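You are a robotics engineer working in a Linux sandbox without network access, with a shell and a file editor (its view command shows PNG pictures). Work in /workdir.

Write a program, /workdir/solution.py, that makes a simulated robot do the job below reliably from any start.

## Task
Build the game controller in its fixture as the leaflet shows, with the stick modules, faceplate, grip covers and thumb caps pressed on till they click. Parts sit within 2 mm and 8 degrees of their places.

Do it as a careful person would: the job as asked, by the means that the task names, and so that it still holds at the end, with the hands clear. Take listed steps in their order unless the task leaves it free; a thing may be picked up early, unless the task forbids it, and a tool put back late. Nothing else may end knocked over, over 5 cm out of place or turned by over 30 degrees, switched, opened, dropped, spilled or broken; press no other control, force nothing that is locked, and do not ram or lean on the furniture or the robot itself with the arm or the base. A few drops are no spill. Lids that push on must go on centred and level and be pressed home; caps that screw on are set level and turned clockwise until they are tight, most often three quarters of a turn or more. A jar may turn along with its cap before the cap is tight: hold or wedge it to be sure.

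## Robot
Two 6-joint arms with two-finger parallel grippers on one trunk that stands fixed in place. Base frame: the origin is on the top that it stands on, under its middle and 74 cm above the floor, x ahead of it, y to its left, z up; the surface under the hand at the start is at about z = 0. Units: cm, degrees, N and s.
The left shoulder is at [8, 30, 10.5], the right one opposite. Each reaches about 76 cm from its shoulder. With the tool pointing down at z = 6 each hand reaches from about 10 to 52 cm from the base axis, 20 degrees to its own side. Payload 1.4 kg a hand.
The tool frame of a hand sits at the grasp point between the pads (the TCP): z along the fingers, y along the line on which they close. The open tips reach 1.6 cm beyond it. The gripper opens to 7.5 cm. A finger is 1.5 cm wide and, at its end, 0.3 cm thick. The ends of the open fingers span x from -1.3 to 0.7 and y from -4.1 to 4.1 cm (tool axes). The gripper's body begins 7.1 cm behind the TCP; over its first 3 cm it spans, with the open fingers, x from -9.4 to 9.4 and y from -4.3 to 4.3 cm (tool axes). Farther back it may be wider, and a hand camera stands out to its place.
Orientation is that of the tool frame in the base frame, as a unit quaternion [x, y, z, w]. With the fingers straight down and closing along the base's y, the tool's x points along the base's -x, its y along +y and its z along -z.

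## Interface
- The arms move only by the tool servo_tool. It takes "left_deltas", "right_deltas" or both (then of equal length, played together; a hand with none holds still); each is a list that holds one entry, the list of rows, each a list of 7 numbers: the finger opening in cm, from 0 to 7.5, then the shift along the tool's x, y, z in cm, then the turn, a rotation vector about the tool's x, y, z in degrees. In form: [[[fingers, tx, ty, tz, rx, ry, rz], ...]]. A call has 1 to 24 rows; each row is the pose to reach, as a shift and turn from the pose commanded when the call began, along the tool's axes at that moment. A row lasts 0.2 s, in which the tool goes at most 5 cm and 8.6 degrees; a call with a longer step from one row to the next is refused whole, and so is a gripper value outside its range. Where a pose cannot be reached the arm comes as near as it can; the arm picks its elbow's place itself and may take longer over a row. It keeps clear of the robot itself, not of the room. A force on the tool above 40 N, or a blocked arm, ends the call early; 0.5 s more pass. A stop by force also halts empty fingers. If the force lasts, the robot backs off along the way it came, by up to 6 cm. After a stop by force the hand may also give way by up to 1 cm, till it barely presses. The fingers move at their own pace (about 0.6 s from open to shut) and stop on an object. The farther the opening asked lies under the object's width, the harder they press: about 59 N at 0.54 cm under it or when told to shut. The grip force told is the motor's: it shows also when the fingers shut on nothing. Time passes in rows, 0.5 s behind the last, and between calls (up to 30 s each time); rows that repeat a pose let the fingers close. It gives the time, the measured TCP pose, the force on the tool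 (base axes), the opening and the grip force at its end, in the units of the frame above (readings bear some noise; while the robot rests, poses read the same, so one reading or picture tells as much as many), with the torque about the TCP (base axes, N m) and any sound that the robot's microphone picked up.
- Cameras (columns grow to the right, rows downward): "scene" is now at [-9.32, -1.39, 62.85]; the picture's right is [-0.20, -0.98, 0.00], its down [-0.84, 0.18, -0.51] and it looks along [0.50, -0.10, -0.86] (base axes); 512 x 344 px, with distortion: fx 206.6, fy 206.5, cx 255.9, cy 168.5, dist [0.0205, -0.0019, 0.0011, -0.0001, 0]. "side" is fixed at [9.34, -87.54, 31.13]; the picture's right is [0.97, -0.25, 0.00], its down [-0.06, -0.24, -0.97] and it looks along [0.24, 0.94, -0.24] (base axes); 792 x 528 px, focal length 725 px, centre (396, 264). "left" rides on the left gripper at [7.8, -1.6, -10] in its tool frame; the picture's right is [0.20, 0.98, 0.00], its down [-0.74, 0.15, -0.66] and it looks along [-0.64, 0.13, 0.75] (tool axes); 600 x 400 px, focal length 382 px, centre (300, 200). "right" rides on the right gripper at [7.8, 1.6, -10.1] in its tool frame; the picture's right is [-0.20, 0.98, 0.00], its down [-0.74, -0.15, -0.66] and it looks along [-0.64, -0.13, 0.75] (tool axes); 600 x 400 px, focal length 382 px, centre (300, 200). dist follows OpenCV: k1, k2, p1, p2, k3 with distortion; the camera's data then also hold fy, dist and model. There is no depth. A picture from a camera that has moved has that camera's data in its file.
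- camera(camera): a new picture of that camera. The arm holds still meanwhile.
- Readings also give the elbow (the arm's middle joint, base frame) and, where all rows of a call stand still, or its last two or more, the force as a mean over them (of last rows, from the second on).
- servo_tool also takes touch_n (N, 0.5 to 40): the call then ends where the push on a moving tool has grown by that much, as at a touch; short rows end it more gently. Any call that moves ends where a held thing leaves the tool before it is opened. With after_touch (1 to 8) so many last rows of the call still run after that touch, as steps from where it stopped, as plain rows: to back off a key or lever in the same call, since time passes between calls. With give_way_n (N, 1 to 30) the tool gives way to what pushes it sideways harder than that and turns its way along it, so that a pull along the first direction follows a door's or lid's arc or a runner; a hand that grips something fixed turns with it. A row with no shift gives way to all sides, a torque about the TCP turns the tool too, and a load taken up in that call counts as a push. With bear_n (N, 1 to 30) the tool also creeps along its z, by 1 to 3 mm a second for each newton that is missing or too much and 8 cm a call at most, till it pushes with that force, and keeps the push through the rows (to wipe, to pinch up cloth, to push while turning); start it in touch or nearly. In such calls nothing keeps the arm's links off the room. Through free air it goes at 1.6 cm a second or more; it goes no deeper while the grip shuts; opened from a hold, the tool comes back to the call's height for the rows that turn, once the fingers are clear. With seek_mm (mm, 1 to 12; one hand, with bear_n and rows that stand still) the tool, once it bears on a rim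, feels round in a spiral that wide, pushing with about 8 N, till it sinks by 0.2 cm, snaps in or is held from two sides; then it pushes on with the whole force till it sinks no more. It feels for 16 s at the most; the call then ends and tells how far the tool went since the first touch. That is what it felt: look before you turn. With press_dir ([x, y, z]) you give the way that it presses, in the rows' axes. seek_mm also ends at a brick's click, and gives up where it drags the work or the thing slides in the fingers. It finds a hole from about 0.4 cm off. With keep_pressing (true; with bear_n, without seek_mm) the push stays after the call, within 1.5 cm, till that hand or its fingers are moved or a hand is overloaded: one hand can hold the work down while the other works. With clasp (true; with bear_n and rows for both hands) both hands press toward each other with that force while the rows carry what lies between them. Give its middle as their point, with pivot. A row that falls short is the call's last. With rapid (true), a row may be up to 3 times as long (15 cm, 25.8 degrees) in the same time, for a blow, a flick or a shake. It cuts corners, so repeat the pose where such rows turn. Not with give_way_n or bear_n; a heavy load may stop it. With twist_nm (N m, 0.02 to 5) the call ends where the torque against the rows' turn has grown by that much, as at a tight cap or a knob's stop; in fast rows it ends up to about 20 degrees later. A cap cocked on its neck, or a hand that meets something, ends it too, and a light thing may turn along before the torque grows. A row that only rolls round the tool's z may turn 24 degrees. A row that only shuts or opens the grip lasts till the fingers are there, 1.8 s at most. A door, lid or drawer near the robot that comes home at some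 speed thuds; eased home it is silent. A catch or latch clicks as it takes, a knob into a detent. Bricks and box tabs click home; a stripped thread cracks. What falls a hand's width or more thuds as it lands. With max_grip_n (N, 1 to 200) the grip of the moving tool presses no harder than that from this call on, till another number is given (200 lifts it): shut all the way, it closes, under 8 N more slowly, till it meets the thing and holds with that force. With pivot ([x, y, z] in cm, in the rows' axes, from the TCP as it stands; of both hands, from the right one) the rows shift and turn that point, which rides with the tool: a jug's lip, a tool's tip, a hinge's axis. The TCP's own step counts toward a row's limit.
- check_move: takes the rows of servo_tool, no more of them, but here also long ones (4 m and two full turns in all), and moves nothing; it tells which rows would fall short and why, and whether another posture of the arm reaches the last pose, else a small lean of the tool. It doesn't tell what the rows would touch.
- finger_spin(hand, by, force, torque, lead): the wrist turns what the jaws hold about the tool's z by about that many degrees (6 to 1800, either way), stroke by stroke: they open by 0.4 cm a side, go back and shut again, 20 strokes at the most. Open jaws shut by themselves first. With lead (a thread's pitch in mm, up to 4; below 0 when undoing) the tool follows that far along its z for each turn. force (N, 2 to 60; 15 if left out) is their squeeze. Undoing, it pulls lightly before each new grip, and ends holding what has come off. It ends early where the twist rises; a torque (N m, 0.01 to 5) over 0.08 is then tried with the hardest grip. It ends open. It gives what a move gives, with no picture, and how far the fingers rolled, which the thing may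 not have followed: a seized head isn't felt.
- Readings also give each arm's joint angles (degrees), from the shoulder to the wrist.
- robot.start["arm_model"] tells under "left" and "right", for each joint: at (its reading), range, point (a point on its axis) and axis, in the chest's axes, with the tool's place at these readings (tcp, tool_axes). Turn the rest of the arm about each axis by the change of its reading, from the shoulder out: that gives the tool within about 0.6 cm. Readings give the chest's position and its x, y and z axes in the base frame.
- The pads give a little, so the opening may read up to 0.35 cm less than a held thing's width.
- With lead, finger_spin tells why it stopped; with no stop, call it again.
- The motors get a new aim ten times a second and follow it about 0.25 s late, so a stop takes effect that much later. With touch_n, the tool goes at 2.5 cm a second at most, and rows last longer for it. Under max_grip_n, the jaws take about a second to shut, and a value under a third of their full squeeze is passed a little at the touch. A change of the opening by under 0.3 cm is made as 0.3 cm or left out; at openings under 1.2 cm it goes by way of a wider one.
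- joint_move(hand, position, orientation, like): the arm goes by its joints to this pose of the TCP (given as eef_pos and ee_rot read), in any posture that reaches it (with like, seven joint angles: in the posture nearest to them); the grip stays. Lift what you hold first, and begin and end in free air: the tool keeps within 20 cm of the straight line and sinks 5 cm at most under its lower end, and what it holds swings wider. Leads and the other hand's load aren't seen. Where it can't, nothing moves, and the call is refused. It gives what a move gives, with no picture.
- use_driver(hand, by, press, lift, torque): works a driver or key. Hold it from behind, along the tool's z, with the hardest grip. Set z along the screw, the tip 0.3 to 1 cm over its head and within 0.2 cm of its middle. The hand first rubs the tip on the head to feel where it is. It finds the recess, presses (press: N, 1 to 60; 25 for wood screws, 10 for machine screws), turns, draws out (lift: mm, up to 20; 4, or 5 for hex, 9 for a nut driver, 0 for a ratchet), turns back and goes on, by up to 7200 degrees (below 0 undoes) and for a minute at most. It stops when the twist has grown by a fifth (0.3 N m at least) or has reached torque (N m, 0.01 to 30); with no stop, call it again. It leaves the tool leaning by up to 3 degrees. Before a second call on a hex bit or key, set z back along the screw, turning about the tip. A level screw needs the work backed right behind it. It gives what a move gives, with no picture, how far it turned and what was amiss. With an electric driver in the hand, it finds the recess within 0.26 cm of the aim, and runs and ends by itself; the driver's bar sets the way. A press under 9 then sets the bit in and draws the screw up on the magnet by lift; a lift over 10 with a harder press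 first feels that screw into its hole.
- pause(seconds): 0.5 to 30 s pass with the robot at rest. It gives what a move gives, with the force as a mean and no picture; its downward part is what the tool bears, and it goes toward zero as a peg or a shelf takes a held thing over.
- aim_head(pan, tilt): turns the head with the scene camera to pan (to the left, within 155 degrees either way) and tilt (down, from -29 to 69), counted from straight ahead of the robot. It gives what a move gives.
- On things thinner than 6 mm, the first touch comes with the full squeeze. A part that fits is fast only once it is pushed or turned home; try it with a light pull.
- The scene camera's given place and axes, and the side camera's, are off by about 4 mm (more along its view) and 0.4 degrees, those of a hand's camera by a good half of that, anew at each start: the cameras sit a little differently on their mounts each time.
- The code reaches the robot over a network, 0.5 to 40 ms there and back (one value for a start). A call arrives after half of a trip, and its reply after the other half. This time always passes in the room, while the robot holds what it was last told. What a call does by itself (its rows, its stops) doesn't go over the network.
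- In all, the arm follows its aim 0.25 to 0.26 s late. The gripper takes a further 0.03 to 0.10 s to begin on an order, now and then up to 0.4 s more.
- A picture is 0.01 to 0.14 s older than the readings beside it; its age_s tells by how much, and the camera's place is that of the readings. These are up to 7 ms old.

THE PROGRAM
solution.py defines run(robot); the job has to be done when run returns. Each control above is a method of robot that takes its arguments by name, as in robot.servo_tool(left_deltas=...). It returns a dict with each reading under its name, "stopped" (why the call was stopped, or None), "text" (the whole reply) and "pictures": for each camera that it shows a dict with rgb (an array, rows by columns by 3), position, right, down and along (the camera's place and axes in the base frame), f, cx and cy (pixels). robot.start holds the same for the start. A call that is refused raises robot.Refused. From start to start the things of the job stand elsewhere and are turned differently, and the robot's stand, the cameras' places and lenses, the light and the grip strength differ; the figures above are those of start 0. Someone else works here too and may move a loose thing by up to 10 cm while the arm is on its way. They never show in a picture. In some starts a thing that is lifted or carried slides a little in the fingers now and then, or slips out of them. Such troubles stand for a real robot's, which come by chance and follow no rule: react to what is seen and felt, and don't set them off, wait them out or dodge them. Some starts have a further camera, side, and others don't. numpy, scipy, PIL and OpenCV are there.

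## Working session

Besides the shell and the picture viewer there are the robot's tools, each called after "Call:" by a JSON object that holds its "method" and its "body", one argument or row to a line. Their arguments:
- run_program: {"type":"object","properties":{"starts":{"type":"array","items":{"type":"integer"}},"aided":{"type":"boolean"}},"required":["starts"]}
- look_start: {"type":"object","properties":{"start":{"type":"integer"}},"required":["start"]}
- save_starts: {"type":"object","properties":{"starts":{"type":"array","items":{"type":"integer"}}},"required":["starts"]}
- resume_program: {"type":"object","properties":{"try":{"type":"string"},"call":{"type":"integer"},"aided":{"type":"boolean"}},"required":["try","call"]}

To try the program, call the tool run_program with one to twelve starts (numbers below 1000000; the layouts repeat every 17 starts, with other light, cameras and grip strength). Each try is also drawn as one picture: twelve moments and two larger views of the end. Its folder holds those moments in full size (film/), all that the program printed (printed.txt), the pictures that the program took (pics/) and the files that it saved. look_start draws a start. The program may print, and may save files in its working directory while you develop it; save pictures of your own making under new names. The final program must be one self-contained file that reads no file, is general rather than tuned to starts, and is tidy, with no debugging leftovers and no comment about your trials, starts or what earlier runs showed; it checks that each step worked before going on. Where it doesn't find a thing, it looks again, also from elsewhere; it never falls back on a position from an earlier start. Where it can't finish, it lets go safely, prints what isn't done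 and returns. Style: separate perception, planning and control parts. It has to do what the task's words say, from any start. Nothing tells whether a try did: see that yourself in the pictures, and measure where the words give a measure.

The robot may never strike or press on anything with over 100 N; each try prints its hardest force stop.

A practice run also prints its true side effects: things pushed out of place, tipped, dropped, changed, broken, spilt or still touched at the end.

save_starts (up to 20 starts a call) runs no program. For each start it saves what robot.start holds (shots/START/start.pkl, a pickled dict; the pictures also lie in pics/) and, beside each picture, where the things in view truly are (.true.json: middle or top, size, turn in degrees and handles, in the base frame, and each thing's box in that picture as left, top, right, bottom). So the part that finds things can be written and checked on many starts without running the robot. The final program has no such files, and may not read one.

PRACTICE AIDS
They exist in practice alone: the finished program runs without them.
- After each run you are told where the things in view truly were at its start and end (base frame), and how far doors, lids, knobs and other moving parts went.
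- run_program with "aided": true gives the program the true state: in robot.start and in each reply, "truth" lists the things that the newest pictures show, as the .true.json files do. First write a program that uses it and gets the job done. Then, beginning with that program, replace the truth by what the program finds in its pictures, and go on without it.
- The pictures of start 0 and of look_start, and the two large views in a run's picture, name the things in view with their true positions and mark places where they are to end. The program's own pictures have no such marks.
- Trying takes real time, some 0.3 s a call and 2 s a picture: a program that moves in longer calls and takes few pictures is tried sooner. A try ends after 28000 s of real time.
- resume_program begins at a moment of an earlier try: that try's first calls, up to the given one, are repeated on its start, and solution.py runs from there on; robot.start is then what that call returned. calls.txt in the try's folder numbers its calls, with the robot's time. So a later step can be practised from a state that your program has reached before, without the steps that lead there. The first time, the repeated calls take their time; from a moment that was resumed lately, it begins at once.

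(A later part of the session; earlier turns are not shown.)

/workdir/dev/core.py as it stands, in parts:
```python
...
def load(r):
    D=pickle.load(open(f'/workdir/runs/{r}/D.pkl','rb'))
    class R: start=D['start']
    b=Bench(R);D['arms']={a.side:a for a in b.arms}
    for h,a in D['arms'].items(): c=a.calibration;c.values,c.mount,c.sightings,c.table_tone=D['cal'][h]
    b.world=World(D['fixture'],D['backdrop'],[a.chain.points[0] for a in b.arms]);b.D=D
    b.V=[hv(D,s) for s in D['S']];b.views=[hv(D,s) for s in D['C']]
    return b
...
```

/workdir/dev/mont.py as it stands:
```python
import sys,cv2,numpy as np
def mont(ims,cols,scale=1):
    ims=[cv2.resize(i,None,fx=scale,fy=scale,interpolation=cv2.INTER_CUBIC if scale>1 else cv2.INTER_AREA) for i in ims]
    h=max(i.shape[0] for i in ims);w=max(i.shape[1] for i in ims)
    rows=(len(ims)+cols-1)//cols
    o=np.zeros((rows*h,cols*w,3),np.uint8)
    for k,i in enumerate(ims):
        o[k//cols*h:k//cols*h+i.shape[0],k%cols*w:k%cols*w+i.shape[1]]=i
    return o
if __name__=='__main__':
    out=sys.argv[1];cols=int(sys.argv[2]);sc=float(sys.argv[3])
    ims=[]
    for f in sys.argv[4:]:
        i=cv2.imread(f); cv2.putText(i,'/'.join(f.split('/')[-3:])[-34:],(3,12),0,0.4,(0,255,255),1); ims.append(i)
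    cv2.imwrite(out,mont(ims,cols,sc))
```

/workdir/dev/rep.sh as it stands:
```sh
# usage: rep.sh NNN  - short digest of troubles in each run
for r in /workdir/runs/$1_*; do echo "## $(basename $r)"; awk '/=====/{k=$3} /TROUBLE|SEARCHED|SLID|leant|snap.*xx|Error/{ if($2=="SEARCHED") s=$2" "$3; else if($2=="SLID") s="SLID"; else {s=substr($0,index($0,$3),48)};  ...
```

Call:
{"method": "run_program", "body": {
  "starts": [84,78,102,69,70,71]
}}

```text
start 84: the program ran to its end; ended at 1689 s after 1712 calls; force stops 0; side effects: none; picture: runs/037_start84/film.png
truly, at the start (base frame, cm): battery pack middle [30.7, 13.8, 0.9], turned -56.0 degrees; main circuit board middle [41.0, 11.9, 1.8], turned -91.0 degrees; rumble motor middle [19.6, 25.5, 0.7], turned 169.0 degrees; shoulder button middle [49.2, -5.9, 0.8], turned 150.0 degrees; rumble motor middle [10.1, 15.8, 0.7], turned -73.0 degrees; shoulder button middle [37.5, 26.8, 0.8], turned 59.0 degrees; yellow face button middle [22.6, -21.1, 0.9], turned 22.0 degrees; red face button middle [19.8, -8.9, 0.9], turned -162.0 degrees; blue face button middle [47.2, -20.1, 0.9], turned -143.0 degrees; green face button middle [20.4, -45.5, 0.9], turned -46.0 degrees; direction pad middle [12.6, -23.2, 1.0], turned -130.0 degrees; centre button middle [17.3, -26.6, 0.8], turned -148.0 degrees; white faceplate middle [40.9, -34.2, 1.5], turned -90.0 degrees; orange stick module middle [19.2, 13.3, 1.1], turned -78.0 degrees; orange thumb cap middle [18.5, -23.2, 0.9], turned 8.0 degrees; left grip cover middle [43.3, 29.4, 1.0], turned 120.0 degrees
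truly, at the end (base frame, cm): battery pack middle [32.7, -11.0, 2.0], turned -91.0 degrees; main circuit board middle [32.9, -11.0, 3.0], turned -91.0 degrees; rumble motor middle [28.7, -4.5, 2.9], turned -91.0 degrees; shoulder button middle [36.2, -7.1, 2.8], turned -91.0 degrees; rumble motor middle [28.6, -17.5, 2.9], turned -91.0 degrees; shoulder button middle [36.2, -15.1, 2.8], turned -91.0 degrees; yellow face button middle [34.5, -16.4, 4.4], turned 23.0 degrees; red face button middle [33.3, -17.5, 4.4], turned 105.0 degrees; blue face button middle [32.1, -16.4, 4.4], turned -70.0 degrees; green face button middle [33.4, -15.1, 4.4], turned -19.0 degrees; direction pad middle [12.6, -23.2, 1.0], turned -130.0 degrees; centre button middle [34.6, -11.1, 4.3], turned -91.0 degrees; white faceplate middle [33.2, -11.0, 3.8], turned -91.0 degrees; orange stick module middle [32.1, -9.0, 3.8], turned -90.0 degrees; orange thumb cap middle [18.5, -23.2, 0.9], turned 8.0 degrees; left grip cover middle [28.5, -4.8, 3.7], turned -90.0 degrees
16 the direction pad could not be seated
860 731 MB

start 78: the program ran to its end; ended at 1425 s after 1295 calls; force stops 0; side effects: none; picture: runs/037_start78/film.png
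truly, at the start (base frame, cm): battery pack middle [34.7, 36.6, 0.5], turned 139.0 degrees; main circuit board middle [41.6, 17.2, 1.8], turned -90.0 degrees; rumble motor middle [20.1, 2.4, 0.7], turned 145.0 degrees; shoulder button middle [30.8, 30.8, 0.8], turned -97.0 degrees; rumble motor middle [48.2, 14.6, 0.7], turned -127.0 degrees; shoulder button middle [43.9, 3.6, 0.8], turned 102.0 degrees; yellow face button middle [41.5, -4.3, 0.9], turned 123.0 degrees; red face button middle [42.1, -1.2, 0.9], turned -179.0 degrees; blue face button middle [38.6, -16.8, 0.9], turned 141.0 degrees; green face button middle [15.5, -20.5, 0.9], turned 103.0 degrees; centre button middle [40.8, -9.7, 0.8], turned -72.0 degrees; white faceplate middle [40.9, -29.2, 1.5], turned -90.0 degrees; orange stick module middle [19.0, 25.3, 1.1], turned -33.0 degrees; orange thumb cap middle [22.6, -14.9, 0.9], turned -70.0 degrees; left grip cover middle [47.7, 9.1, 1.0], turned -162.0 degrees; purple stick module middle [43.0, -15.4, 1.1], turned -15.0 degrees
truly, at the end (base frame, cm): battery pack middle [32.7, -5.9, 2.0], turned 91.0 degrees; main circuit board middle [32.9, -5.9, 3.0], turned -90.0 degrees; rumble motor middle [28.7, 0.5, 2.9], turned -89.0 degrees; shoulder button middle [36.2, -9.9, 2.8], turned -89.0 degrees; rumble motor middle [28.8, -12.5, 2.9], turned -89.0 degrees; shoulder button middle [36.2, -1.9, 2.8], turned -89.0 degrees; yellow face button middle [34.7, -11.3, 4.4], turned 123.0 degrees; red face button middle [33.4, -12.4, 4.4], turned 151.0 degrees; blue face button middle [32.2, -11.3, 4.4], turned -161.0 degrees; green face button middle [33.4, -10.0, 4.4], turned -148.0 degrees; direction pad middle [33.4, -0.6, 4.5], turned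 -90.0 degrees; centre button middle [34.6, -5.9, 4.3], turned 91.0 degrees; white faceplate middle [33.3, -5.9, 3.8], turned -89.0 degrees; orange stick module middle [32.1, -4.0, 3.8], turned -90.0 degrees; orange thumb cap middle [32.1, -3.9, 5.0], turned 174.0 degrees; left grip cover middle [28.3, 0.2, 3.7], turned -89.0 degrees
done
764 767 MB

start 102: the program ran to its end; ended at 1556 s after 1376 calls; force stops 0; side effects: none; picture: runs/037_start102/film.png
truly, at the start (base frame, cm): battery pack middle [43.4, -12.3, 0.5], turned -24.0 degrees; main circuit board middle [41.6, 17.2, 1.8], turned -90.0 degrees; rumble motor middle [19.7, 21.7, 0.7], turned 141.0 degrees; shoulder button middle [41.1, 28.2, 1.1], turned -147.0 degrees; rumble motor middle [26.4, 32.1, 0.7], turned 128.0 degrees; shoulder button middle [50.0, 6.1, 0.8], turned 97.0 degrees; yellow face button middle [42.1, -2.3, 0.9], turned -110.0 degrees; red face button middle [20.4, -33.1, 0.9], turned -147.0 degrees; blue face button middle [31.4, -22.1, 1.3], turned 135.0 degrees; green face button middle [30.3, -28.2, 1.3], turned 12.0 degrees; direction pad middle [43.0, -6.2, 1.0], turned 174.0 degrees; centre button middle [45.0, -17.5, 0.8], turned 21.0 degrees; white faceplate middle [40.9, -29.2, 1.5], turned -90.0 degrees; orange stick module middle [46.7, -0.8, 1.1], turned -163.0 degrees; orange thumb cap middle [18.0, -6.2, 0.9], turned 178.0 degrees; left grip cover middle [33.8, 20.7, 1.4], turned 116.0 degrees
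truly, at the end (base frame, cm): battery pack middle [32.7, -6.1, 2.0], turned -90.0 degrees; main circuit board middle [32.9, -6.1, 3.0], turned -90.0 degrees; rumble motor middle [28.7, 0.4, 2.9], turned -90.0 degrees; shoulder button middle [36.2, -10.1, 2.8], turned -90.0 degrees; rumble motor middle [28.7, -12.5, 2.9], turned -90.0 degrees; shoulder button middle [36.2, -2.1, 2.8], turned -90.0 degrees; yellow face button middle [34.5, -11.4, 4.4], turned -123.0 degrees; blue face button middle [32.1, -11.4, 4.4], turned -121.0 degrees; green face button middle [33.4, -10.2, 4.4], turned 23.0 degrees; direction pad middle [33.4, -0.8, 4.5], turned 180.0 degrees; centre button middle [34.6, -6.1, 4.3], turned 89.0 degrees; white faceplate middle [33.2, -6.1, 3.8], turned -90.0 degrees; orange stick module middle [32.1, -4.1, 3.8], turned -90.0 degrees; orange thumb cap middle [32.1, -4.0, 5.1], turned -107.0 degrees; left grip cover middle [28.4, 0.2, 3.7], turned -91.0 degrees; purple stick module middle [32.0, -8.3, 3.8], turned -90.0 degrees
done
835 805 MB

start 69: the program ran to its end; ended at 1603 s after 1523 calls; force stops 0; side effects: none; picture: runs/037_start69/film.png
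truly, at the start (base frame, cm): battery pack middle [31.5, 25.4, 0.5], turned -9.0 degrees; main circuit board middle [41.6, 7.2, 1.8], turned -90.0 degrees; rumble motor middle [43.3, 24.6, 0.7], turned -119.0 degrees; shoulder button middle [29.4, -27.0, 0.8], turned 164.0 degrees; rumble motor middle [22.6, 20.6, 0.7], turned -63.0 degrees; shoulder button middle [18.2, -16.1, 0.8], turned -61.0 degrees; yellow face button middle [43.7, -20.2, 0.9], turned -153.0 degrees; red face button middle [19.1, -51.0, 0.9], turned -50.0 degrees; blue face button middle [39.2, -9.9, 0.9], turned -2.0 degrees; green face button middle [20.1, -34.9, 0.9], turned -14.0 degrees; direction pad middle [42.8, -13.9, 1.0], turned -152.0 degrees; white faceplate middle [40.9, -39.2, 1.5], turned -90.0 degrees; orange stick module middle [33.7, 15.3, 1.5], turned 81.0 degrees; orange thumb cap middle [48.2, -39.8, 0.9], turned -54.0 degrees; left grip cover middle [18.1, 13.1, 1.0], turned -125.0 degrees; purple stick module middle [47.8, -20.6, 1.1], turned -107.0 degrees
truly, at the end (base frame, cm): battery pack middle [32.8, -16.0, 2.0], turned -90.0 degrees; main circuit board middle [33.0, -16.1, 3.0], turned -90.0 degrees; rumble motor middle [28.8, -9.5, 2.9], turned -91.0 degrees; shoulder button middle [36.2, -20.1, 2.8], turned -90.0 degrees; rumble motor middle [28.7, -22.5, 2.9], turned -90.0 degrees; shoulder button middle [36.3, -12.1, 2.8], turned -90.0 degrees; yellow face button middle [34.6, -21.4, 4.4], turned 26.0 degrees; red face button middle [33.4, -22.6, 4.4], turned 7.0 degrees; blue face button middle [32.2, -21.4, 4.4], turned 11.0 degrees; green face button middle [33.4, -20.2, 4.4], turned 153.0 degrees; direction pad middle [33.4, -10.8, 4.5], turned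 -90.0 degrees; white faceplate middle [33.3, -16.1, 3.8], turned -90.0 degrees; orange stick module middle [32.1, -14.1, 3.8], turned -91.0 degrees; orange thumb cap middle [32.1, -14.0, 5.0], turned 139.0 degrees; left grip cover middle [28.4, -9.8, 3.7], turned -90.0 degrees; purple stick module middle [32.1, -18.3, 3.8], turned -91.0 degrees
done
867 827 MB

start 70: the program ran to its end; ended at 1124 s after 951 calls; force stops 0; side effects: none; picture: runs/037_start70/film.png
truly, at the start (base frame, cm): battery pack middle [13.1, 6.0, 0.5], turned 175.0 degrees; main circuit board middle [41.6, 7.2, 1.8], turned -90.0 degrees; rumble motor middle [19.3, 8.5, 0.7], turned -59.0 degrees; shoulder button middle [17.0, -20.3, 0.8], turned 124.0 degrees; rumble motor middle [41.0, 20.2, 0.7], turned -75.0 degrees; shoulder button middle [48.3, -1.7, 0.8], turned -51.0 degrees; yellow face button middle [43.2, -15.1, 0.9], turned -99.0 degrees; red face button middle [26.2, -47.5, 1.3], turned 12.0 degrees; blue face button middle [15.3, -41.9, 0.9], turned 74.0 degrees; green face button middle [31.2, -42.7, 1.3], turned 89.0 degrees; direction pad middle [46.7, -9.3, 1.0], turned -107.0 degrees; centre button middle [15.9, -51.2, 0.8], turned 99.0 degrees; white faceplate middle [40.9, -39.2, 1.5], turned -90.0 degrees; orange stick module middle [62.1, -1.1, 1.1], turned 152.0 degrees; orange thumb cap middle [20.8, -8.0, 0.9], turned -170.0 degrees; left grip cover middle [26.4, -0.2, 1.4], turned 37.0 degrees
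truly, at the end (base frame, cm): battery pack middle [32.7, -16.0, 2.0], turned 89.0 degrees; main circuit board middle [32.9, -16.1, 3.0], turned -90.0 degrees; rumble motor middle [28.8, -9.5, 2.9], turned -91.0 degrees; shoulder button middle [36.3, -12.1, 2.8], turned -91.0 degrees; rumble motor middle [28.6, -22.5, 2.9], turned -91.0 degrees; shoulder button middle [36.2, -20.1, 2.8], turned -91.0 degrees; yellow face button middle [43.2, -15.1, 0.9], turned -99.0 degrees; red face button middle [26.2, -47.5, 1.3], turned 12.0 degrees; blue face button middle [15.3, -41.9, 0.9], turned 74.0 degrees; green face button middle [31.2, -42.7, 1.3], turned 89.0 degrees; direction pad middle [46.7, -9.3, 1.0], turned -107.0 degrees; centre button middle [15.9, -51.2, 0.8], turned 99.0 degrees; white faceplate middle [40.9, -39.2, 1.5], turned -90.0 degrees; orange stick module middle [16.7, 20.1, 0.9], turned 42.0 degrees; orange thumb cap middle [20.8, -8.0, 0.9], turned -170.0 degrees; left grip cover middle [26.4, -0.2, 1.4], turned 37.0 degrees
6 the orange stick module could not be seated
600 733 MB

start 71: the program ran to its end; ended at 1496 s after 1364 calls; force stops 0; side effects: none; picture: runs/037_start71/film.png
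truly, at the start (base frame, cm): battery pack middle [18.9, 51.5, 0.5], turned -117.0 degrees; main circuit board middle [41.6, 37.2, 1.8], turned -90.0 degrees; rumble motor middle [21.6, 12.8, 0.7], turned 13.0 degrees; shoulder button middle [17.6, 15.8, 0.8], turned 149.0 degrees; rumble motor middle [42.8, 23.5, 0.7], turned 61.0 degrees; shoulder button middle [46.9, 21.1, 0.8], turned -9.0 degrees; yellow face button middle [43.0, 14.9, 0.9], turned -109.0 degrees; red face button middle [5.5, -15.8, 0.9], turned -166.0 degrees; blue face button middle [29.5, -4.6, 1.3], turned 60.0 degrees; green face button middle [49.4, -1.0, 0.9], turned 131.0 degrees; direction pad middle [19.2, 24.9, 1.0], turned -52.0 degrees; centre button middle [25.1, -22.3, 0.8], turned 1.0 degrees; white faceplate middle [17.4, -1.3, 1.1], turned -72.0 degrees; orange stick module middle [45.8, 11.2, 1.1], turned -75.0 degrees; orange thumb cap middle [44.2, 4.9, 0.9], turned 82.0 degrees; left grip cover middle [45.2, 52.3, 1.0], turned -3.0 degrees
truly, at the end (base frame, cm): main circuit board middle [32.9, 14.1, 3.0], turned -90.0 degrees; rumble motor middle [28.7, 7.5, 2.9], turned -90.0 degrees; shoulder button middle [36.2, 18.1, 2.8], turned -90.0 degrees; rumble motor middle [28.7, 20.5, 2.9], turned -90.0 degrees; shoulder button middle [36.2, 10.1, 2.8], turned -90.0 degrees; yellow face button middle [34.6, 8.8, 4.4], turned -156.0 degrees; red face button middle [33.4, 7.6, 4.4], turned -115.0 degrees; blue face button middle [32.2, 8.8, 4.4], turned 73.0 degrees; green face button middle [33.4, 10.0, 4.4], turned 164.0 degrees; direction pad middle [33.4, 19.4, 4.5], turned 180.0 degrees; centre button middle [34.6, 14.1, 4.3], turned -90.0 degrees; white faceplate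 middle [33.2, 14.1, 3.8], turned -90.0 degrees; orange stick module middle [32.1, 16.1, 3.8], turned -90.0 degrees; orange thumb cap middle [32.1, 16.2, 5.0], turned 123.0 degrees; left grip cover middle [28.4, 20.2, 3.7], turned -90.0 degrees; purple stick module middle [32.1, 11.9, 3.8], turned -90.0 degrees
done
822 784 MB
```

```bash
cd /workdir; bash dev/rep.sh 037 700; awk '/===== 16/{p=1} p' runs/037_start84/log.txt | grep -v "trim\|track" | cut -c1-200 | head -90
```

```text
## 037_start102
1@235 SLID; 1@237 SLID; 2@283 SLID; 2@283 SLID; 4@458 the shoulder button is not seen where it was; 7@679 the purple stick module is not seen where it was; 7@686 the right arm has no free way; 12@1006 SLID; 12@1008 SLID; 13@1061 SLID; 13@1063 SLID; 13@1063 SLID; 14@1085 the right arm has no free way; 14@1116 SLID; 15@1167 SLID; 17@1289 SLID; 
## 037_start69
1@238 SLID; 2@316 SLID; 2@316 SLID; 2@337 SLID; 2@474 SLID; 2@518 the battery pack does not go in; 2@564 SLID; 2@564 SLID; 2@566 SLID; 2@566 SLID; 4@670 SLID; 4@670 SLID; 5@760 SLID; 5@760 SLID; 12@1130 SLID; 12@1132 SLID; 12@1141 SLID; 12@1141 SLID; 12@1143 SLID; 12@1143 SLID; 12@1170 SLID; 13@1210 SLID; 13@1210 SLID; 14@1243 SLID; 15@1290 SLID; 15@1311 SLID; 
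## 037_start70
0@189 SLID; 0@189 SLID; 0@343 the rumble motor does not go in; 2@528 SLID; 3@573 the right arm has no free way; 6@752 the fingers missed the orange stick module; 6@785 the fingers missed the orange stick module; 6@846 SEARCHED 13; 6@876 SEARCHED 25; 6@882 no way was found to take the orange stick module; 6@890 no way was found to take the orange stick module; 6@898 no way was found to take the orange stick module; 6@906 no way was found to take the orange stick module; 6@914 no way was found to take the orange stick module; 6@922 no way was found to take the orange stick module; 6@930 no way was found to take the orange stick module; 6@938 no way was found to take the orange stick module; 6@
## 037_start71
1@256 SLID; 8@632 SLID; 8@632 SLID; 9@701 SLID; 12@898 SLID; 14@943 the left arm has no free way; 14@944 the left arm has no free way; 14@945 the left arm has no free way; 14@948 the left arm has no free way; 14@949 the left arm has no free way; 14@950 the left arm has no free way; 14@951 the left arm has no free way; 14@979 the right arm has no free way; 14@980 the left arm has no free way; 14@981 the left arm has no free way; 14@982 the left arm has no free way; 14@983 the left arm has no free way; 14@988 the left arm has no free way; 17@1239 SLID; 17@1239 SLID; 
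## 037_start78
2@310 SLID; 2@310 SLID; 6@563 the left arm has no free way; 8@694 SLID; 9@757 SLID; 9@757 SLID; 11@841 SLID; 11@843 SLID; 12@888 the right arm has no free way; 13@967 SLID; 14@1020 SLID; 15@1102 SLID; 17@1195 SLID; 17@1195 SLID; 
## 037_start84
1@211 the right arm has no free way; 2@270 SLID; 2@270 SLID; 9@697 SLID; 16@1047 the right arm has no free way; 16@1116 the fingers missed the direction pad; 16@1172 no way was found to take the direction pad; 16@1226 no way was found to take the direction pad; 16@1280 no way was found to take the direction pad; 16@1334 no way was found to take the direction pad; 16@1388 no way was found to take the direction pad; 16@1442 no way was found to take the direction pad; 16@1496 no way was found to take the direction pad; 16@1550 no way was found to take the direction pad; 16@1604 no way was found to take the direction pad; 16@1658 no way was found to take the direction pad; 16@1712 no way was fou
1046 ===== 16 direction pad
1047   >> right hand would fall short: row 22, 23, 24 (row 22: the arm would meet the robot's body; short by 0.7 cm and 2.0 degrees; no clear posture reaches the last pose from here; it does with the 
1047 would miss [22, 23, 24]
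1047 TROUBLE the right arm has no free way
1053 inspect 0.82 [-0.09 -0.05 -0.  ] 0.0
1055   >> right hand would fall short: row 13, 14, 15, 16, 18, 20, 21, 22, 24 (row 13: the arm would meet the robot's body; short by 0.7 cm and 2.0 degrees; no clear posture reaches the last pose from
1055 MOVE right 11.1 [ 12.39 -22.82   1.34] pitch -30 w 2.54 4.7 gap -0.4 inf [15.25  8.75]
1057   >> right hand would fall short: row 14, 15, 16, 18, 20, 21, 22, 24 (row 14: the arm would meet the robot's body; short by 0.7 cm and 2.0 degrees; no clear posture reaches the last pose from her
1057 MOVE right 11.1 [ 12.39 -22.82   1.34] pitch -30 w 2.54 3.1 gap -0.4 inf [15.25  8.75]
1059   >> right hand would fall short: row 13, 14, 15, 16, 18, 20, 22, 24 (row 13: the arm would meet the robot's body; short by 0.6 cm and 1.0 degrees; no clear posture reaches the last pose from her
1059 MOVE right 11.8 [ 12.39 -22.82   1.34] pitch -30 w 2.54 4.7 gap -1.2 inf [15.25  8.75]
1061   >> right hand would fall short: row 16, 18, 20, 22, 24 (row 16: the arm would meet the robot's body; short by 3.0 cm and 1.0 degrees; no clear posture reaches the last pose from here)
1061 MOVE right 11.8 [ 12.39 -22.82   1.34] pitch -30 w 2.54 3.1 gap -0.7 inf [15.25  8.75]
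1063   >> right hand would fall short: row 13, 14, 15, 16, 18, 20, 21, 22, 23, 24 (row 13: the arm would meet the robot's body; short by 0.4 cm and 1.0 degrees; no clear posture reaches the last pose 
1063 MOVE right 11.8 [ 12.39 -22.82   1.34] pitch -20 w 2.54 4.7 gap -1.5 inf [15.25  4.25]
1065   >> right hand would fall short: row 13, 14, 15, 16, 18, 20, 21, 22, 23, 24 (row 13: the arm would meet the robot's body; short by 0.4 cm and 1.0 degrees; no clear posture reaches the last pose 
1065 MOVE right 11.8 [ 12.39 -22.82   1.34] pitch -20 w 2.54 3.1 gap -1.5 inf [15.25  4.25]
1070   >> left hand would fall short: row 13, 14, 15, 16, 17, 18, 19, 20, 21, 22, 23, 24 (row 13: the arm would meet the other arm; short by 2.0 cm and 2.0 degrees; no clear posture reaches the last p
1070 MOVE left 14.4 [ 12.39 -22.82   1.34] pitch 30 w 2.54 4.7 gap -0.2 inf 
1072   >> left hand would fall short: row 13, 14, 15, 16, 17, 18, 19, 20, 21, 22, 23, 24 (row 13: the arm would meet the other arm; short by 2.0 cm and 2.0 degrees; no clear posture reaches the last p
1072 MOVE left 14.4 [ 12.39 -22.82   1.34] pitch 30 w 2.54 3.1 gap -0.2 inf 
1074   >> right hand would fall short: row 13, 14, 15, 16, 18, 19, 20, 21, 22, 23, 24 (row 13: the arm would meet the robot's body; short by 0.6 cm and 2.0 degrees; no clear posture reaches the last p
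1074 MOVE right 14.5 [ 12.39 -22.82   1.34] pitch -40 w 2.54 4.7 gap 0.5 inf [15.25  8.75]
1076   >> right hand would fall short: row 14, 16, 18, 20, 21, 22, 24 (row 14: the arm would meet the robot's body; short by 0.7 cm and 2.0 degrees; no clear posture reaches the last pose from here)
1076 MOVE right 14.5 [ 12.39 -22.82   1.34] pitch -40 w 2.54 3.1 gap 0.5 inf [15.25  8.75]
1078   >> right hand would fall short: row 13, 14, 15, 16, 17, 18, 19, 20, 21, 22, 23, 24 (row 13: the arm would meet the robot's body; short by 1.4 cm and 2.0 degrees; no clear posture reaches the la
1078 MOVE right 14.7 [ 12.39 -22.82   1.34] pitch 20 w 2.54 4.7 gap -1.8 inf 
1080   >> right hand would fall short: row 13, 14, 15, 16, 18, 20, 21, 22, 23, 24 (row 13: the arm would meet the robot's body; short by 0.5 cm and 1.0 degrees; no clear posture reaches the last pose 
1080 MOVE right 14.7 [ 12.39 -22.82   1.34] pitch 20 w 2.54 3.1 gap -1.3 inf 
1082   >> right hand would fall short: row 13, 14, 15, 16, 18, 19, 20, 21, 22, 23, 24 (row 13: the arm would meet the robot's body; short by 1.3 cm and 2.0 degrees; no clear posture reaches the last p
1082 MOVE right 14.7 [ 12.39 -22.82   1.34] pitch -20 w 2.54 4.0 gap -1.8 inf [15.25  4.25]
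1084   >> right hand would fall short: row 13, 14, 15, 16, 18, 20, 22, 24 (row 13: the arm would meet the robot's body; short by 0.7 cm and 1.0 degrees; no clear posture reaches the last pose from her
1084 MOVE right 14.7 [ 12.39 -22.82   1.34] pitch -20 w 2.54 3.1 gap -1.4 inf [15.25  4.25]
1086   >> right hand would fall short: row 13, 14, 15, 16, 18, 20, 22, 24 (row 13: the arm would meet the robot's body; short by 0.6 cm and 1.0 degrees; no clear posture reaches the last pose from her
1086 MOVE right 15.4 [ 12.39 -22.82   1.34] pitch -40 w 2.54 4.7 gap -0.4 inf [15.25  8.75]
1088   >> right hand would fall short: row 13, 18, 20, 22, 24 (row 13: the arm would meet the robot's body; short by 0.3 cm and 1.0 degrees; no clear posture reaches the last pose from here)
1088 MOVE right 15.4 [ 12.39 -22.82   1.34] pitch -40 w 2.54 3.1 gap 0.1 4 [15.25  8.75]
1090   >> right hand would fall short: row 10, 12, 13, 14, 15, 16, 17, 18, 19, 20, 21, 22, 23, 24 (row 10: the arm would meet the robot's body; short by 1.3 cm and 6.0 degrees; no clear posture reache
1090 MOVE right 17.4 [ 12.39 -22.82   1.34] pitch -35 w 2.54 4.0 gap -1.6 inf [15.25  8.75]
1092   >> right hand would fall short: row 9, 10, 12, 13, 14, 15, 16, 17, 18, 19, 20, 21, 22, 23, 24 (row 9: the arm would meet the robot's body; short by 0.3 cm and 1.0 degrees; no clear posture reac
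1092 MOVE right 17.4 [ 12.39 -22.82   1.34] pitch -35 w 2.54 3.1 gap -1.2 inf [15.25  8.75]
1094   >> left hand would fall short: row 14, 16, 17, 19, 20, 21, 22, 23, 24 (row 14: the arm would meet the other arm; short by 0.4 cm and 1.0 degrees; no clear posture reaches the last pose from her
1094 MOVE left 17.5 [ 12.39 -22.82   1.34] pitch 40 w 2.54 4.7 gap 0.1 inf [15.25  8.75]
1096   >> left hand would fall short: row 14, 16, 17, 19, 20, 21, 22, 23, 24 (row 14: the arm would meet the other arm; short by 0.5 cm and 1.0 degrees; no clear posture reaches the last pose from her
1096 MOVE left 17.5 [ 12.39 -22.82   1.34] pitch 40 w 2.54 3.1 gap 0.1 inf [15.25  8.75]
1098   >> right hand would fall short: row 9, 10, 11, 12, 13, 14, 15, 16, 17, 18, 19, 20, 21, 22, 23, 24 (row 9: the arm would meet the robot's body; short by 2.9 cm and 9.0 degrees; no clear posture 
1098 MOVE right 19.7 [ 12.39 -22.82   1.34] pitch -45 w 2.54 4.7 gap -1.3 inf [19.75 -5.75]
1100   >> right hand would fall short: row 9, 10, 11, 12, 13, 14, 15, 16, 17, 18, 19, 20, 21, 22, 23, 24 (row 9: the arm would meet the robot's body; short by 2.8 cm and 9.0 degrees; no clear posture 
1100 MOVE right 19.7 [ 12.39 -22.82   1.34] pitch -45 w 2.54 3.1 gap -0.7 inf [19.75 -5.75]
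1101   >> right hand would fall short: row 23 (row 23: the arm would meet the robot's body; short by 0.3 cm and 1.0 degrees; no clear posture reaches the last pose from here; it does with the tool tur
1102   >> right hand out of reach, approached as far as the arm can: row 11 (row 11: the arm would meet the robot's body; short by 0.4 cm and 1.0 degrees)
1103 follow 0.82 [ 0.01  0.34 -1.76  0.16 -0.33 -0.59]
1107   >> right hand out of reach, approached as far as the arm can: row 1 (row 1: the arm would meet the robot's body; short by 0.6 cm and 1.0 degrees)
1108 follow 0.84 [-0.07 -0.07 -1.54 -0.21 -0.82 -0.13]
1109   >> right hand out of reach, approached as far as the arm can: row 1 (row 1: the arm would meet the robot's body; short by 0.4 cm and 1.0 degrees)
1110   >> right hand out of reach, approached as far as the arm can: row 1 (row 1: the arm would meet the robot's body; short by 1.4 cm and 1.0 degrees)
1111   >> right hand out of reach, approached as far as the arm can: row 1 (row 1: the arm would meet the robot's body; short by 1.5 cm and 1.0 degrees)
1112   >> right hand out of reach, approached as far as the arm can: row 1 (row 1: the arm would meet the robot's body; short by 1.5 cm and 2.0 degrees)
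1113   >> right hand out of reach, approached as far as the arm can: row 1 (row 1: the arm would meet the robot's body; short by 1.6 cm and 2.0 degrees)
1114   >> right hand out of reach, approached as far as the arm can: row 1 (row 1: the arm would meet the robot's body; short by 1.7 cm and 2.0 degrees)
1115 grip 0.0 2.54 32.6
1116 hold 0.88 [-1.02 -0.04  1.13  0.05 -0.88  0.35]
1116 TROUBLE the fingers missed the direction pad
1116 MISHAP 
1116 PRINT Starting again on the direction pad: the fingers missed the direction pad
1125 inspect 0.77 [-0.02 -0.08 -0.17] 0.1
1127   >> right hand would fall short: row 13, 14, 15, 16, 18, 20, 21, 22, 23, 24 (row 13: the arm would meet the robot's body; short by 1.2 cm and 2.0 degrees; no clear posture reaches the last pose 
1127 MOVE right 12.8 [ 12.41 -22.8    1.32] pitch -20 w 2.54 4.7 gap -1.5 inf [15.25  4.25]
1129   >> right hand would fall short: row 13, 14, 15, 16, 18, 20, 21, 22, 23, 24 (row 13: the arm would meet the robot's body; short by 0.8 cm and 1.0 degrees; no clear posture reaches the last pose 
1129 MOVE right 12.8 [ 12.41 -22.8    1.32] pitch -20 w 2.54 3.1 gap -1.5 inf [15.25  4.25]
1134   >> left hand would fall short: row 13, 14, 15, 16, 17, 18, 19, 20, 21, 22, 23, 24 (row 13: the arm would meet the other arm; short by 2.0 cm and 2.0 degrees; no clear posture reaches the last p
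1134 MOVE left 14.4 [ 12.41 -22.8    1.32] pitch 30 w 2.54 4.7 gap -0.2 inf 
1136   >> left hand would fall short: row 13, 14, 15, 16, 17, 18, 19, 20, 21, 22, 23, 24 (row 13: the arm would meet the other arm; short by 2.0 cm and 2.0 degrees; no clear posture reaches the last p
1136 MOVE left 14.4 [ 12.41 -22.8    1.32] pitch 30 w 2.54 3.1 gap -0.2 inf 
1138   >> right hand would fall short: row 13, 14, 15, 16, 18, 19, 20, 21, 22, 24 (row 13: the arm would meet the robot's body; short by 0.8 cm and 2.0 degrees; no clear posture reaches the last pose 
1138 MOVE right 15.1 [ 12.41 -22.8    1.32] pitch -30 w 2.54 4.7 gap -0.4 inf [15.25  8.75]
1140   >> right hand would fall short: row 13, 14, 15, 16, 18, 20, 21, 22, 24 (row 13: the arm would meet the robot's body; short by 0.4 cm and 1.0 degrees; no clear posture reaches the last pose from
1140 MOVE right 15.1 [ 12.41 -22.8    1.32] pitch -30 w 2.54 3.1 gap -0.4 inf [15.25  8.75]
1142   >> right hand would fall short: row 13, 14, 15, 16, 17, 18, 19, 20, 21, 22, 23, 24 (row 13: the arm would meet the robot's body; short by 1.3 cm and 1.0 degrees; no clear posture reaches the la
1142 MOVE right 15.7 [ 12.41 -22.8    1.32] pitch 20 w 2.54 4.7 gap -1.8 inf 
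1144   >> right hand would fall short: row 13, 14, 15, 16, 18, 20, 21, 22, 23, 24 (row 13: the arm would meet the robot's body; short by 0.5 cm and 1.0 degrees; no clear posture reaches the last pose 
1144 MOVE right 15.7 [ 12.41 -22.8    1.32] pitch 20 w 2.54 3.1 gap -1.3 inf 
1146   >> right hand would fall short: row 13, 14, 15, 16, 18, 19, 20, 21, 22, 23, 24 (row 13: the arm would meet the robot's body; short by 1.3 cm and 2.0 degrees; no clear posture reaches the last p
1146 MOVE right 15.7 [ 12.41 -22.8    1.32] pitch -20 w 2.54 4.0 gap -1.8 inf [15.25  4.25]
1148   >> right hand would fall short: row 13, 14, 15, 16, 18, 20, 21, 22, 23, 24 (row 13: the arm would meet the robot's body; short by 0.7 cm and 1.0 degrees; no clear posture reaches the last pose 
1148 MOVE right 15.7 [ 12.41 -22.8    1.32] pitch -20 w 2.54 3.1 gap -1.4 inf [15.25  4.25]
1150   >> right hand would fall short: row 13, 14, 15, 16, 18, 19, 20, 21, 22, 23, 24 (row 13: the arm would meet the robot's body; short by 1.3 cm and 2.0 degrees; no clear posture reaches the last p
1150 MOVE right 15.8 [ 12.41 -22.8    1.32] pitch -30 w 2.54 4.7 gap -1.2 inf [15.25  8.75]
1152   >> right hand would fall short: row 13, 16, 18, 20, 22, 24 (row 13: the arm would meet the robot's body; short by 0.3 cm and 1.0 degrees; no clear posture reaches the last pose from here)
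1152 MOVE right 15.8 [ 12.41 -22.8    1.32] pitch -30 w 2.54 3.1 gap -0.7 inf [15.25  8.75]
```

```bash
cd /workdir; awk '/===== 6/{p=1} p' runs/037_start70/log.txt | grep -v "trim\|track" | cut -c1-200 | head -120
```

```text
729 ===== 6 orange stick module
737 inspect 0.73 [ 0.13  0.22 -0.01] 0.0
738 MOVE left 15.7 [62.06 -0.63  0.58] pitch 45 w 1.58 3.8 gap 23.1 0 [19.78  4.27]
741 follow 0.63 [-0.06 -0.06 -2.94 -0.12 -0.11  0.45]
744 follow 0.56 [ 0.03 -0.16 -0.56 -0.21 -0.    0.52]
751 grip 2.0 1.58 26.7
752 hold 0.51 [-0.48 -0.14  0.09 -0.2   1.8   0.37]
752 TROUBLE the fingers missed the orange stick module
752 MISHAP 
752 PRINT Starting again on the orange stick module: the fingers missed the orange stick module
764 inspect 0.69 [ 0.09 -0.28  0.15] 0.1
768 MOVE left 19.7 [61.99 -1.17  0.56] pitch 45 w 1.58 3.8 gap 23.0 0 [19.78  4.27]
771 follow 0.63 [ 0.16  0.26 -2.82 -0.25 -0.29 -0.13]
777 follow 0.55 [ 0.13 -0.04  0.24 -0.3  -0.6   0.85]
784 grip 1.98 1.58 26.1
785 hold 0.56 [-0.22 -0.14  0.01 -0.11 -0.58  0.16]
785 TROUBLE the fingers missed the orange stick module
785 MISHAP 
785 PRINT Starting again on the orange stick module: the fingers missed the orange stick module
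794 inspect 0.73 [ 0.02 -0.15  0.11] 0.1
795 MOVE left 23.7 [61.91 -1.19  0.58] pitch 45 w 1.58 3.8 gap 23.0 0 [19.78  4.27]
798 follow 0.63 [ 0.03  0.13 -2.79 -0.23 -0.27  0.56]
801 follow 0.57 [ 0.11  0.08 -0.37 -0.05 -0.11  0.8 ]
808 grip 1.5 1.58 26.8
809 hold 0.57 [-0.05 -0.02  0.08 -0.02 -0.21  0.33]
834 inspect 0.05 [ 3.02 -1.72  0.46] 120.5
846 SEARCHED 13 [] []
876 SEARCHED 25 [array([16.83, 19.96,  0.98])] []
882 inspect 0.8 [ 0.14  0.03 -0.01] 96.9
882 TROUBLE no way was found to take the orange stick module
882 MISHAP 
882 PRINT Starting again on the orange stick module: no way was found to take the orange stick module
884   >> right hand out of reach, approached as far as the arm can: row 4 (row 4: the arm would meet the other arm; short by 0.8 cm and 0.0 degrees)
890 inspect 0.78 [-0.   -0.02 -0.01] 96.9
890 TROUBLE no way was found to take the orange stick module
890 MISHAP 
890 PRINT Starting again on the orange stick module: no way was found to take the orange stick module
898 inspect 0.74 [-0.06  0.03  0.01] 96.9
898 TROUBLE no way was found to take the orange stick module
898 MISHAP 
898 PRINT Starting again on the orange stick module: no way was found to take the orange stick module
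906 inspect 0.74 [ 0.09  0.01 -0.01] 97.0
906 TROUBLE no way was found to take the orange stick module
906 MISHAP 
906 PRINT Starting again on the orange stick module: no way was found to take the orange stick module
914 inspect 0.73 [-0.14  0.01  0.  ] 97.0
914 TROUBLE no way was found to take the orange stick module
914 MISHAP 
914 PRINT Starting again on the orange stick module: no way was found to take the orange stick module
922 inspect 0.74 [ 0.15 -0.01  0.  ] 97.0
922 TROUBLE no way was found to take the orange stick module
922 MISHAP 
922 PRINT Starting again on the orange stick module: no way was found to take the orange stick module
930 inspect 0.73 [-0.2   0.02 -0.  ] 97.0
930 TROUBLE no way was found to take the orange stick module
930 MISHAP 
930 PRINT Starting again on the orange stick module: no way was found to take the orange stick module
938 inspect 0.73 [ 0.17 -0.03 -0.  ] 96.9
938 TROUBLE no way was found to take the orange stick module
938 MISHAP 
938 PRINT Starting again on the orange stick module: no way was found to take the orange stick module
946 inspect 0.73 [-0.06 -0.   -0.  ] 96.9
946 TROUBLE no way was found to take the orange stick module
946 MISHAP 
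946 PRINT Starting again on the orange stick module: no way was found to take the orange stick module
948 TROUBLE the orange stick module could not be seated
948 Traceback (most recent call last):
  File "solution.py", line 2820, in run
    b.do(st)
    ~~~~^^^^
  File "solution.py", line 2732, in do
    raise Trouble("the %s %s" % (step.shape.name, "could not be seated" if thing else "was not found"))
<run_path>.Trouble: the orange stick module could not be seated
```

```bash
cd /workdir; awk '$1>=738 && $1<=835' runs/037_start70/log.txt | cut -c1-200; grep -n "def module_mesh" -A14 src/20_models.py; grep -n "FINGER_SECTIONS =" -A6 src/*.py; cat dev/vw.py
```

```text
738 MOVE left 15.7 [62.06 -0.63  0.58] pitch 45 w 1.58 3.8 gap 23.1 0 [19.78  4.27]
741 follow 0.63 [-0.06 -0.06 -2.94 -0.12 -0.11  0.45]
742 trim [ 0.1  0.6 -0.6 -0.1 -0.   0.2]
744 follow 0.56 [ 0.03 -0.16 -0.56 -0.21 -0.    0.52]
744 trim [ 0.5 -2.3 -8.  -0.1 -0.   0.3]
745 trim [ 3.1 -5.3  4.2  0.  -0.4  0.2]
746 trim [ 1.2 -1.8  2.   0.5 -0.2  0.5]
747 trim [ 0.6  0.7  0.6  0.8 -0.1  0.5]
748 trim [-1.5  0.8 -2.   0.6  0.2  0.2]
749 trim [-1.3 -0.1 -2.3  0.6  0.1  0.2]
751 grip 2.0 1.58 26.7
752 hold 0.51 [-0.48 -0.14  0.09 -0.2   1.8   0.37]
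752 TROUBLE the fingers missed the orange stick module
752 MISHAP 
752 PRINT Starting again on the orange stick module: the fingers missed the orange stick module
764 inspect 0.69 [ 0.09 -0.28  0.15] 0.1
768 MOVE left 19.7 [61.99 -1.17  0.56] pitch 45 w 1.58 3.8 gap 23.0 0 [19.78  4.27]
771 follow 0.63 [ 0.16  0.26 -2.82 -0.25 -0.29 -0.13]
772 trim [ 0.9  1.7 -0.4 -0.1 -0.1 -0. ]
773 trim [-0.9  0.8  0.  -0.3  0.  -0.2]
774 trim [-0.8  1.1 -0.2 -0.4  0.  -0.2]
775 trim [-0.1 -0.5 -0.  -0.5 -0.1 -0.3]
777 follow 0.55 [ 0.13 -0.04  0.24 -0.3  -0.6   0.85]
777 trim [ 2.  -0.5  3.5 -0.2 -0.4  0.6]
778 trim [ 1.3 -1.3  2.8 -0.2 -0.3  0.1]
779 trim [ -6.8   0.1 -10.5   0.4   0.3  -0.1]
780 trim [ 3.1 -1.4  5.1  0.1 -0.7  0.1]
781 trim [-2.7  3.2 -7.1  0.4  0.1  0.3]
782 trim [-0.8  0.1 -3.4 -0.  -0.1  0.1]
784 grip 1.98 1.58 26.1
785 hold 0.56 [-0.22 -0.14  0.01 -0.11 -0.58  0.16]
785 TROUBLE the fingers missed the orange stick module
785 MISHAP 
785 PRINT Starting again on the orange stick module: the fingers missed the orange stick module
794 inspect 0.73 [ 0.02 -0.15  0.11] 0.1
795 MOVE left 23.7 [61.91 -1.19  0.58] pitch 45 w 1.58 3.8 gap 23.0 0 [19.78  4.27]
798 follow 0.63 [ 0.03  0.13 -2.79 -0.23 -0.27  0.56]
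799 trim [-0.2  0.5 -0.3 -0.  -0.1  0.1]
801 follow 0.57 [ 0.11  0.08 -0.37 -0.05 -0.11  0.8 ]
801 trim [ 1.7  1.2 -5.2 -0.  -0.1  0.5]
802 trim [ 2.6 -1.   4.3 -0.2 -0.   0.3]
803 trim [-5.   0.9 -8.2  0.3  0.7 -0. ]
804 trim [ 2.2 -2.3  4.8 -0.1 -0.1  0.1]
805 trim [1.3 0.4 1.4 0.2 0.  0.2]
806 trim [-0.5 -1.3  0.8  0.   0.2 -0.1]
808 grip 1.5 1.58 26.8
809 hold 0.57 [-0.05 -0.02  0.08 -0.02 -0.21  0.33]
814 track 0.56
834 inspect 0.05 [ 3.02 -1.72  0.46] 120.5
101:def module_mesh(colour):
102-    deep, left, right, base, cube, top = 1.049, 1.099, 1.302, 0.276, 0.659, 1.376
103-    plate = np.array([(-deep, left), (-deep, -right), (0.449, -right), (deep, -0.707), (deep, left)])
104-    half = 0.467
105-    arch = np.vstack([arc(0.912, 0, half, -90, 90, 7), [(base, half), (base, -half)]])
106-    pot = prism(arch, cube, 0.919, colour).moved(pose(rotation=np.array([[0, 0, 1], [0, -1, 0], [1, 0, 0]])))
107-    mirroring = 0.55 * np.array(STEEL) + 0.3 * np.array(colour)
108-    return join(prism(plate, 0, base, colour), prism(rect(*both(cube), *both(cube)), base, top, mirroring, [circle(0, 0, 0.467)], STEEL),
109-                post(0.5, base, top - 0.03, (95, 90, 80)), post(0.197, top - 0.03, 2.103, STEEL), pot, pot.moved(flat(yaw=90)),
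110-                prism(rect(*both(0.352), -1.143, -cube), base, 0.782, (125, 120, 112)))
111-
112-
113-def cover_mesh():
114-    outline = grip_outline() - (-2.9, 6.3)
115-    edge = [(0, 0), (0, 1.3), (0.07, 1.58), (0.22, 1.77), (0.5, 1.88)]
src/20_models.py:12:FINGER_SECTIONS = np.array([
src/20_models.py-13-    (-7.6, -9.3, 0.61, 0.45, 2.55), (-5.2, -7.64, 0.61, 0.33, 2.43), (-3.3, -4.88, 0.6, 0.215, 1.64),
src/20_models.py-14-    (-1.19, -3.0, 0.594, 0.085, 0.758), (0.86, -1.15, 0.565, -0.01, 0.41), (TIP, -0.51, 0.55, 0.01, 0.28)])
src/20_models.py-15-FINGERTIPS = np.c_[rect(-0.51, 0.55, -0.28, 0.28), np.full(4, TIP + 0.15)]
src/20_models.py-16-ONE_FINGER = loft([(rect(*sides), z) for z, *sides in FINGER_SECTIONS], FINGER)
src/20_models.py-17-
src/20_models.py-18-
# usage: vw.py RUN x,y,z(fixture frame) radius_px call call ...
from core import *
b=load(sys.argv[1]);D=b.D;p=np.array(eval(sys.argv[2]));r=float(sys.argv[3]);ims=[]
calls=[int(c) for c in sys.argv[4:] if '-' not in c]+[k for c in sys.argv[4:] if '-' in c for k in range(int(c.split('-')[0]),int(c.split('-')[1])+1)]
for s in D['shots']:
    if s['call'] in calls:
        v=hv(D,s);c=v.project(apply(inv(v.camera)@(D['fixture'] if not os.environ.get('W') else np.eye(4)),p))
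        im=overlay(v,[],[],box=(c[0]-r,c[1]-r,c[0]+r,c[1]+r),size=380)[:379,:379].copy();cv2.putText(im,str(s['call']),(4,16),0,.55,(0,255,255),1);ims.append(im)
n=min(4,len(ims));ims+=[0*ims[0]]*(-len(ims)%n)
cv2.imwrite('v/s.png',np.vstack([np.hstack(ims[k:k+n]) for k in range(0,len(ims),n)]))
```

```bash
cd /workdir; sed -n '805,836p' runs/037_start70/calls.txt | cut -c1-260; cd dev; cat > _a.py <<'E'
from core import *
b=load('037_start70');D=b.D
ims=[]
for s in D['shots']:
    if 808<=s['call']<=836:
        im=s['pic']['rgb'][:,:,::-1].copy();cv2.putText(im,str(s['call']),(4,16),0,.55,(0,255,255),1);ims.append(im)
n=2;ims+=[0*ims[0]]*(-len(ims)%n)
cv2.imwrite('v/s.png',np.vstack([np.hstack(ims[k:k+n]) for k in range(0,len(ims),n)]))
E
python3 _a.py
```

```text
805 910.4 s servo_tool
806 911.3 s servo_tool
807 912.2 s servo_tool
808 913.5 s servo_tool
809 913.5 s camera
810 915.5 s servo_tool
811 915.5 s check_move
812 920.8 s servo_tool
813 922.4 s servo_tool
814 922.4 s camera
815 924.7 s servo_tool
816 925.6 s servo_tool
817 926.4 s servo_tool
818 927.3 s servo_tool
819 928.0 s servo_tool
820 928.9 s servo_tool
821 929.6 s servo_tool
822 930.5 s servo_tool
823 931.2 s servo_tool
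824 932.3 s servo_tool
825 934.6 s servo_tool
826 935.0 s check_move
827 938.1 s servo_tool
828 939.2 s servo_tool
829 939.2 s check_move
830 944.3 s servo_tool
831 944.4 s camera
832 944.4 s check_move
833 947.1 s servo_tool
834 947.1 s camera
835 953.4 s check_move
836 956.7 s servo_tool
```

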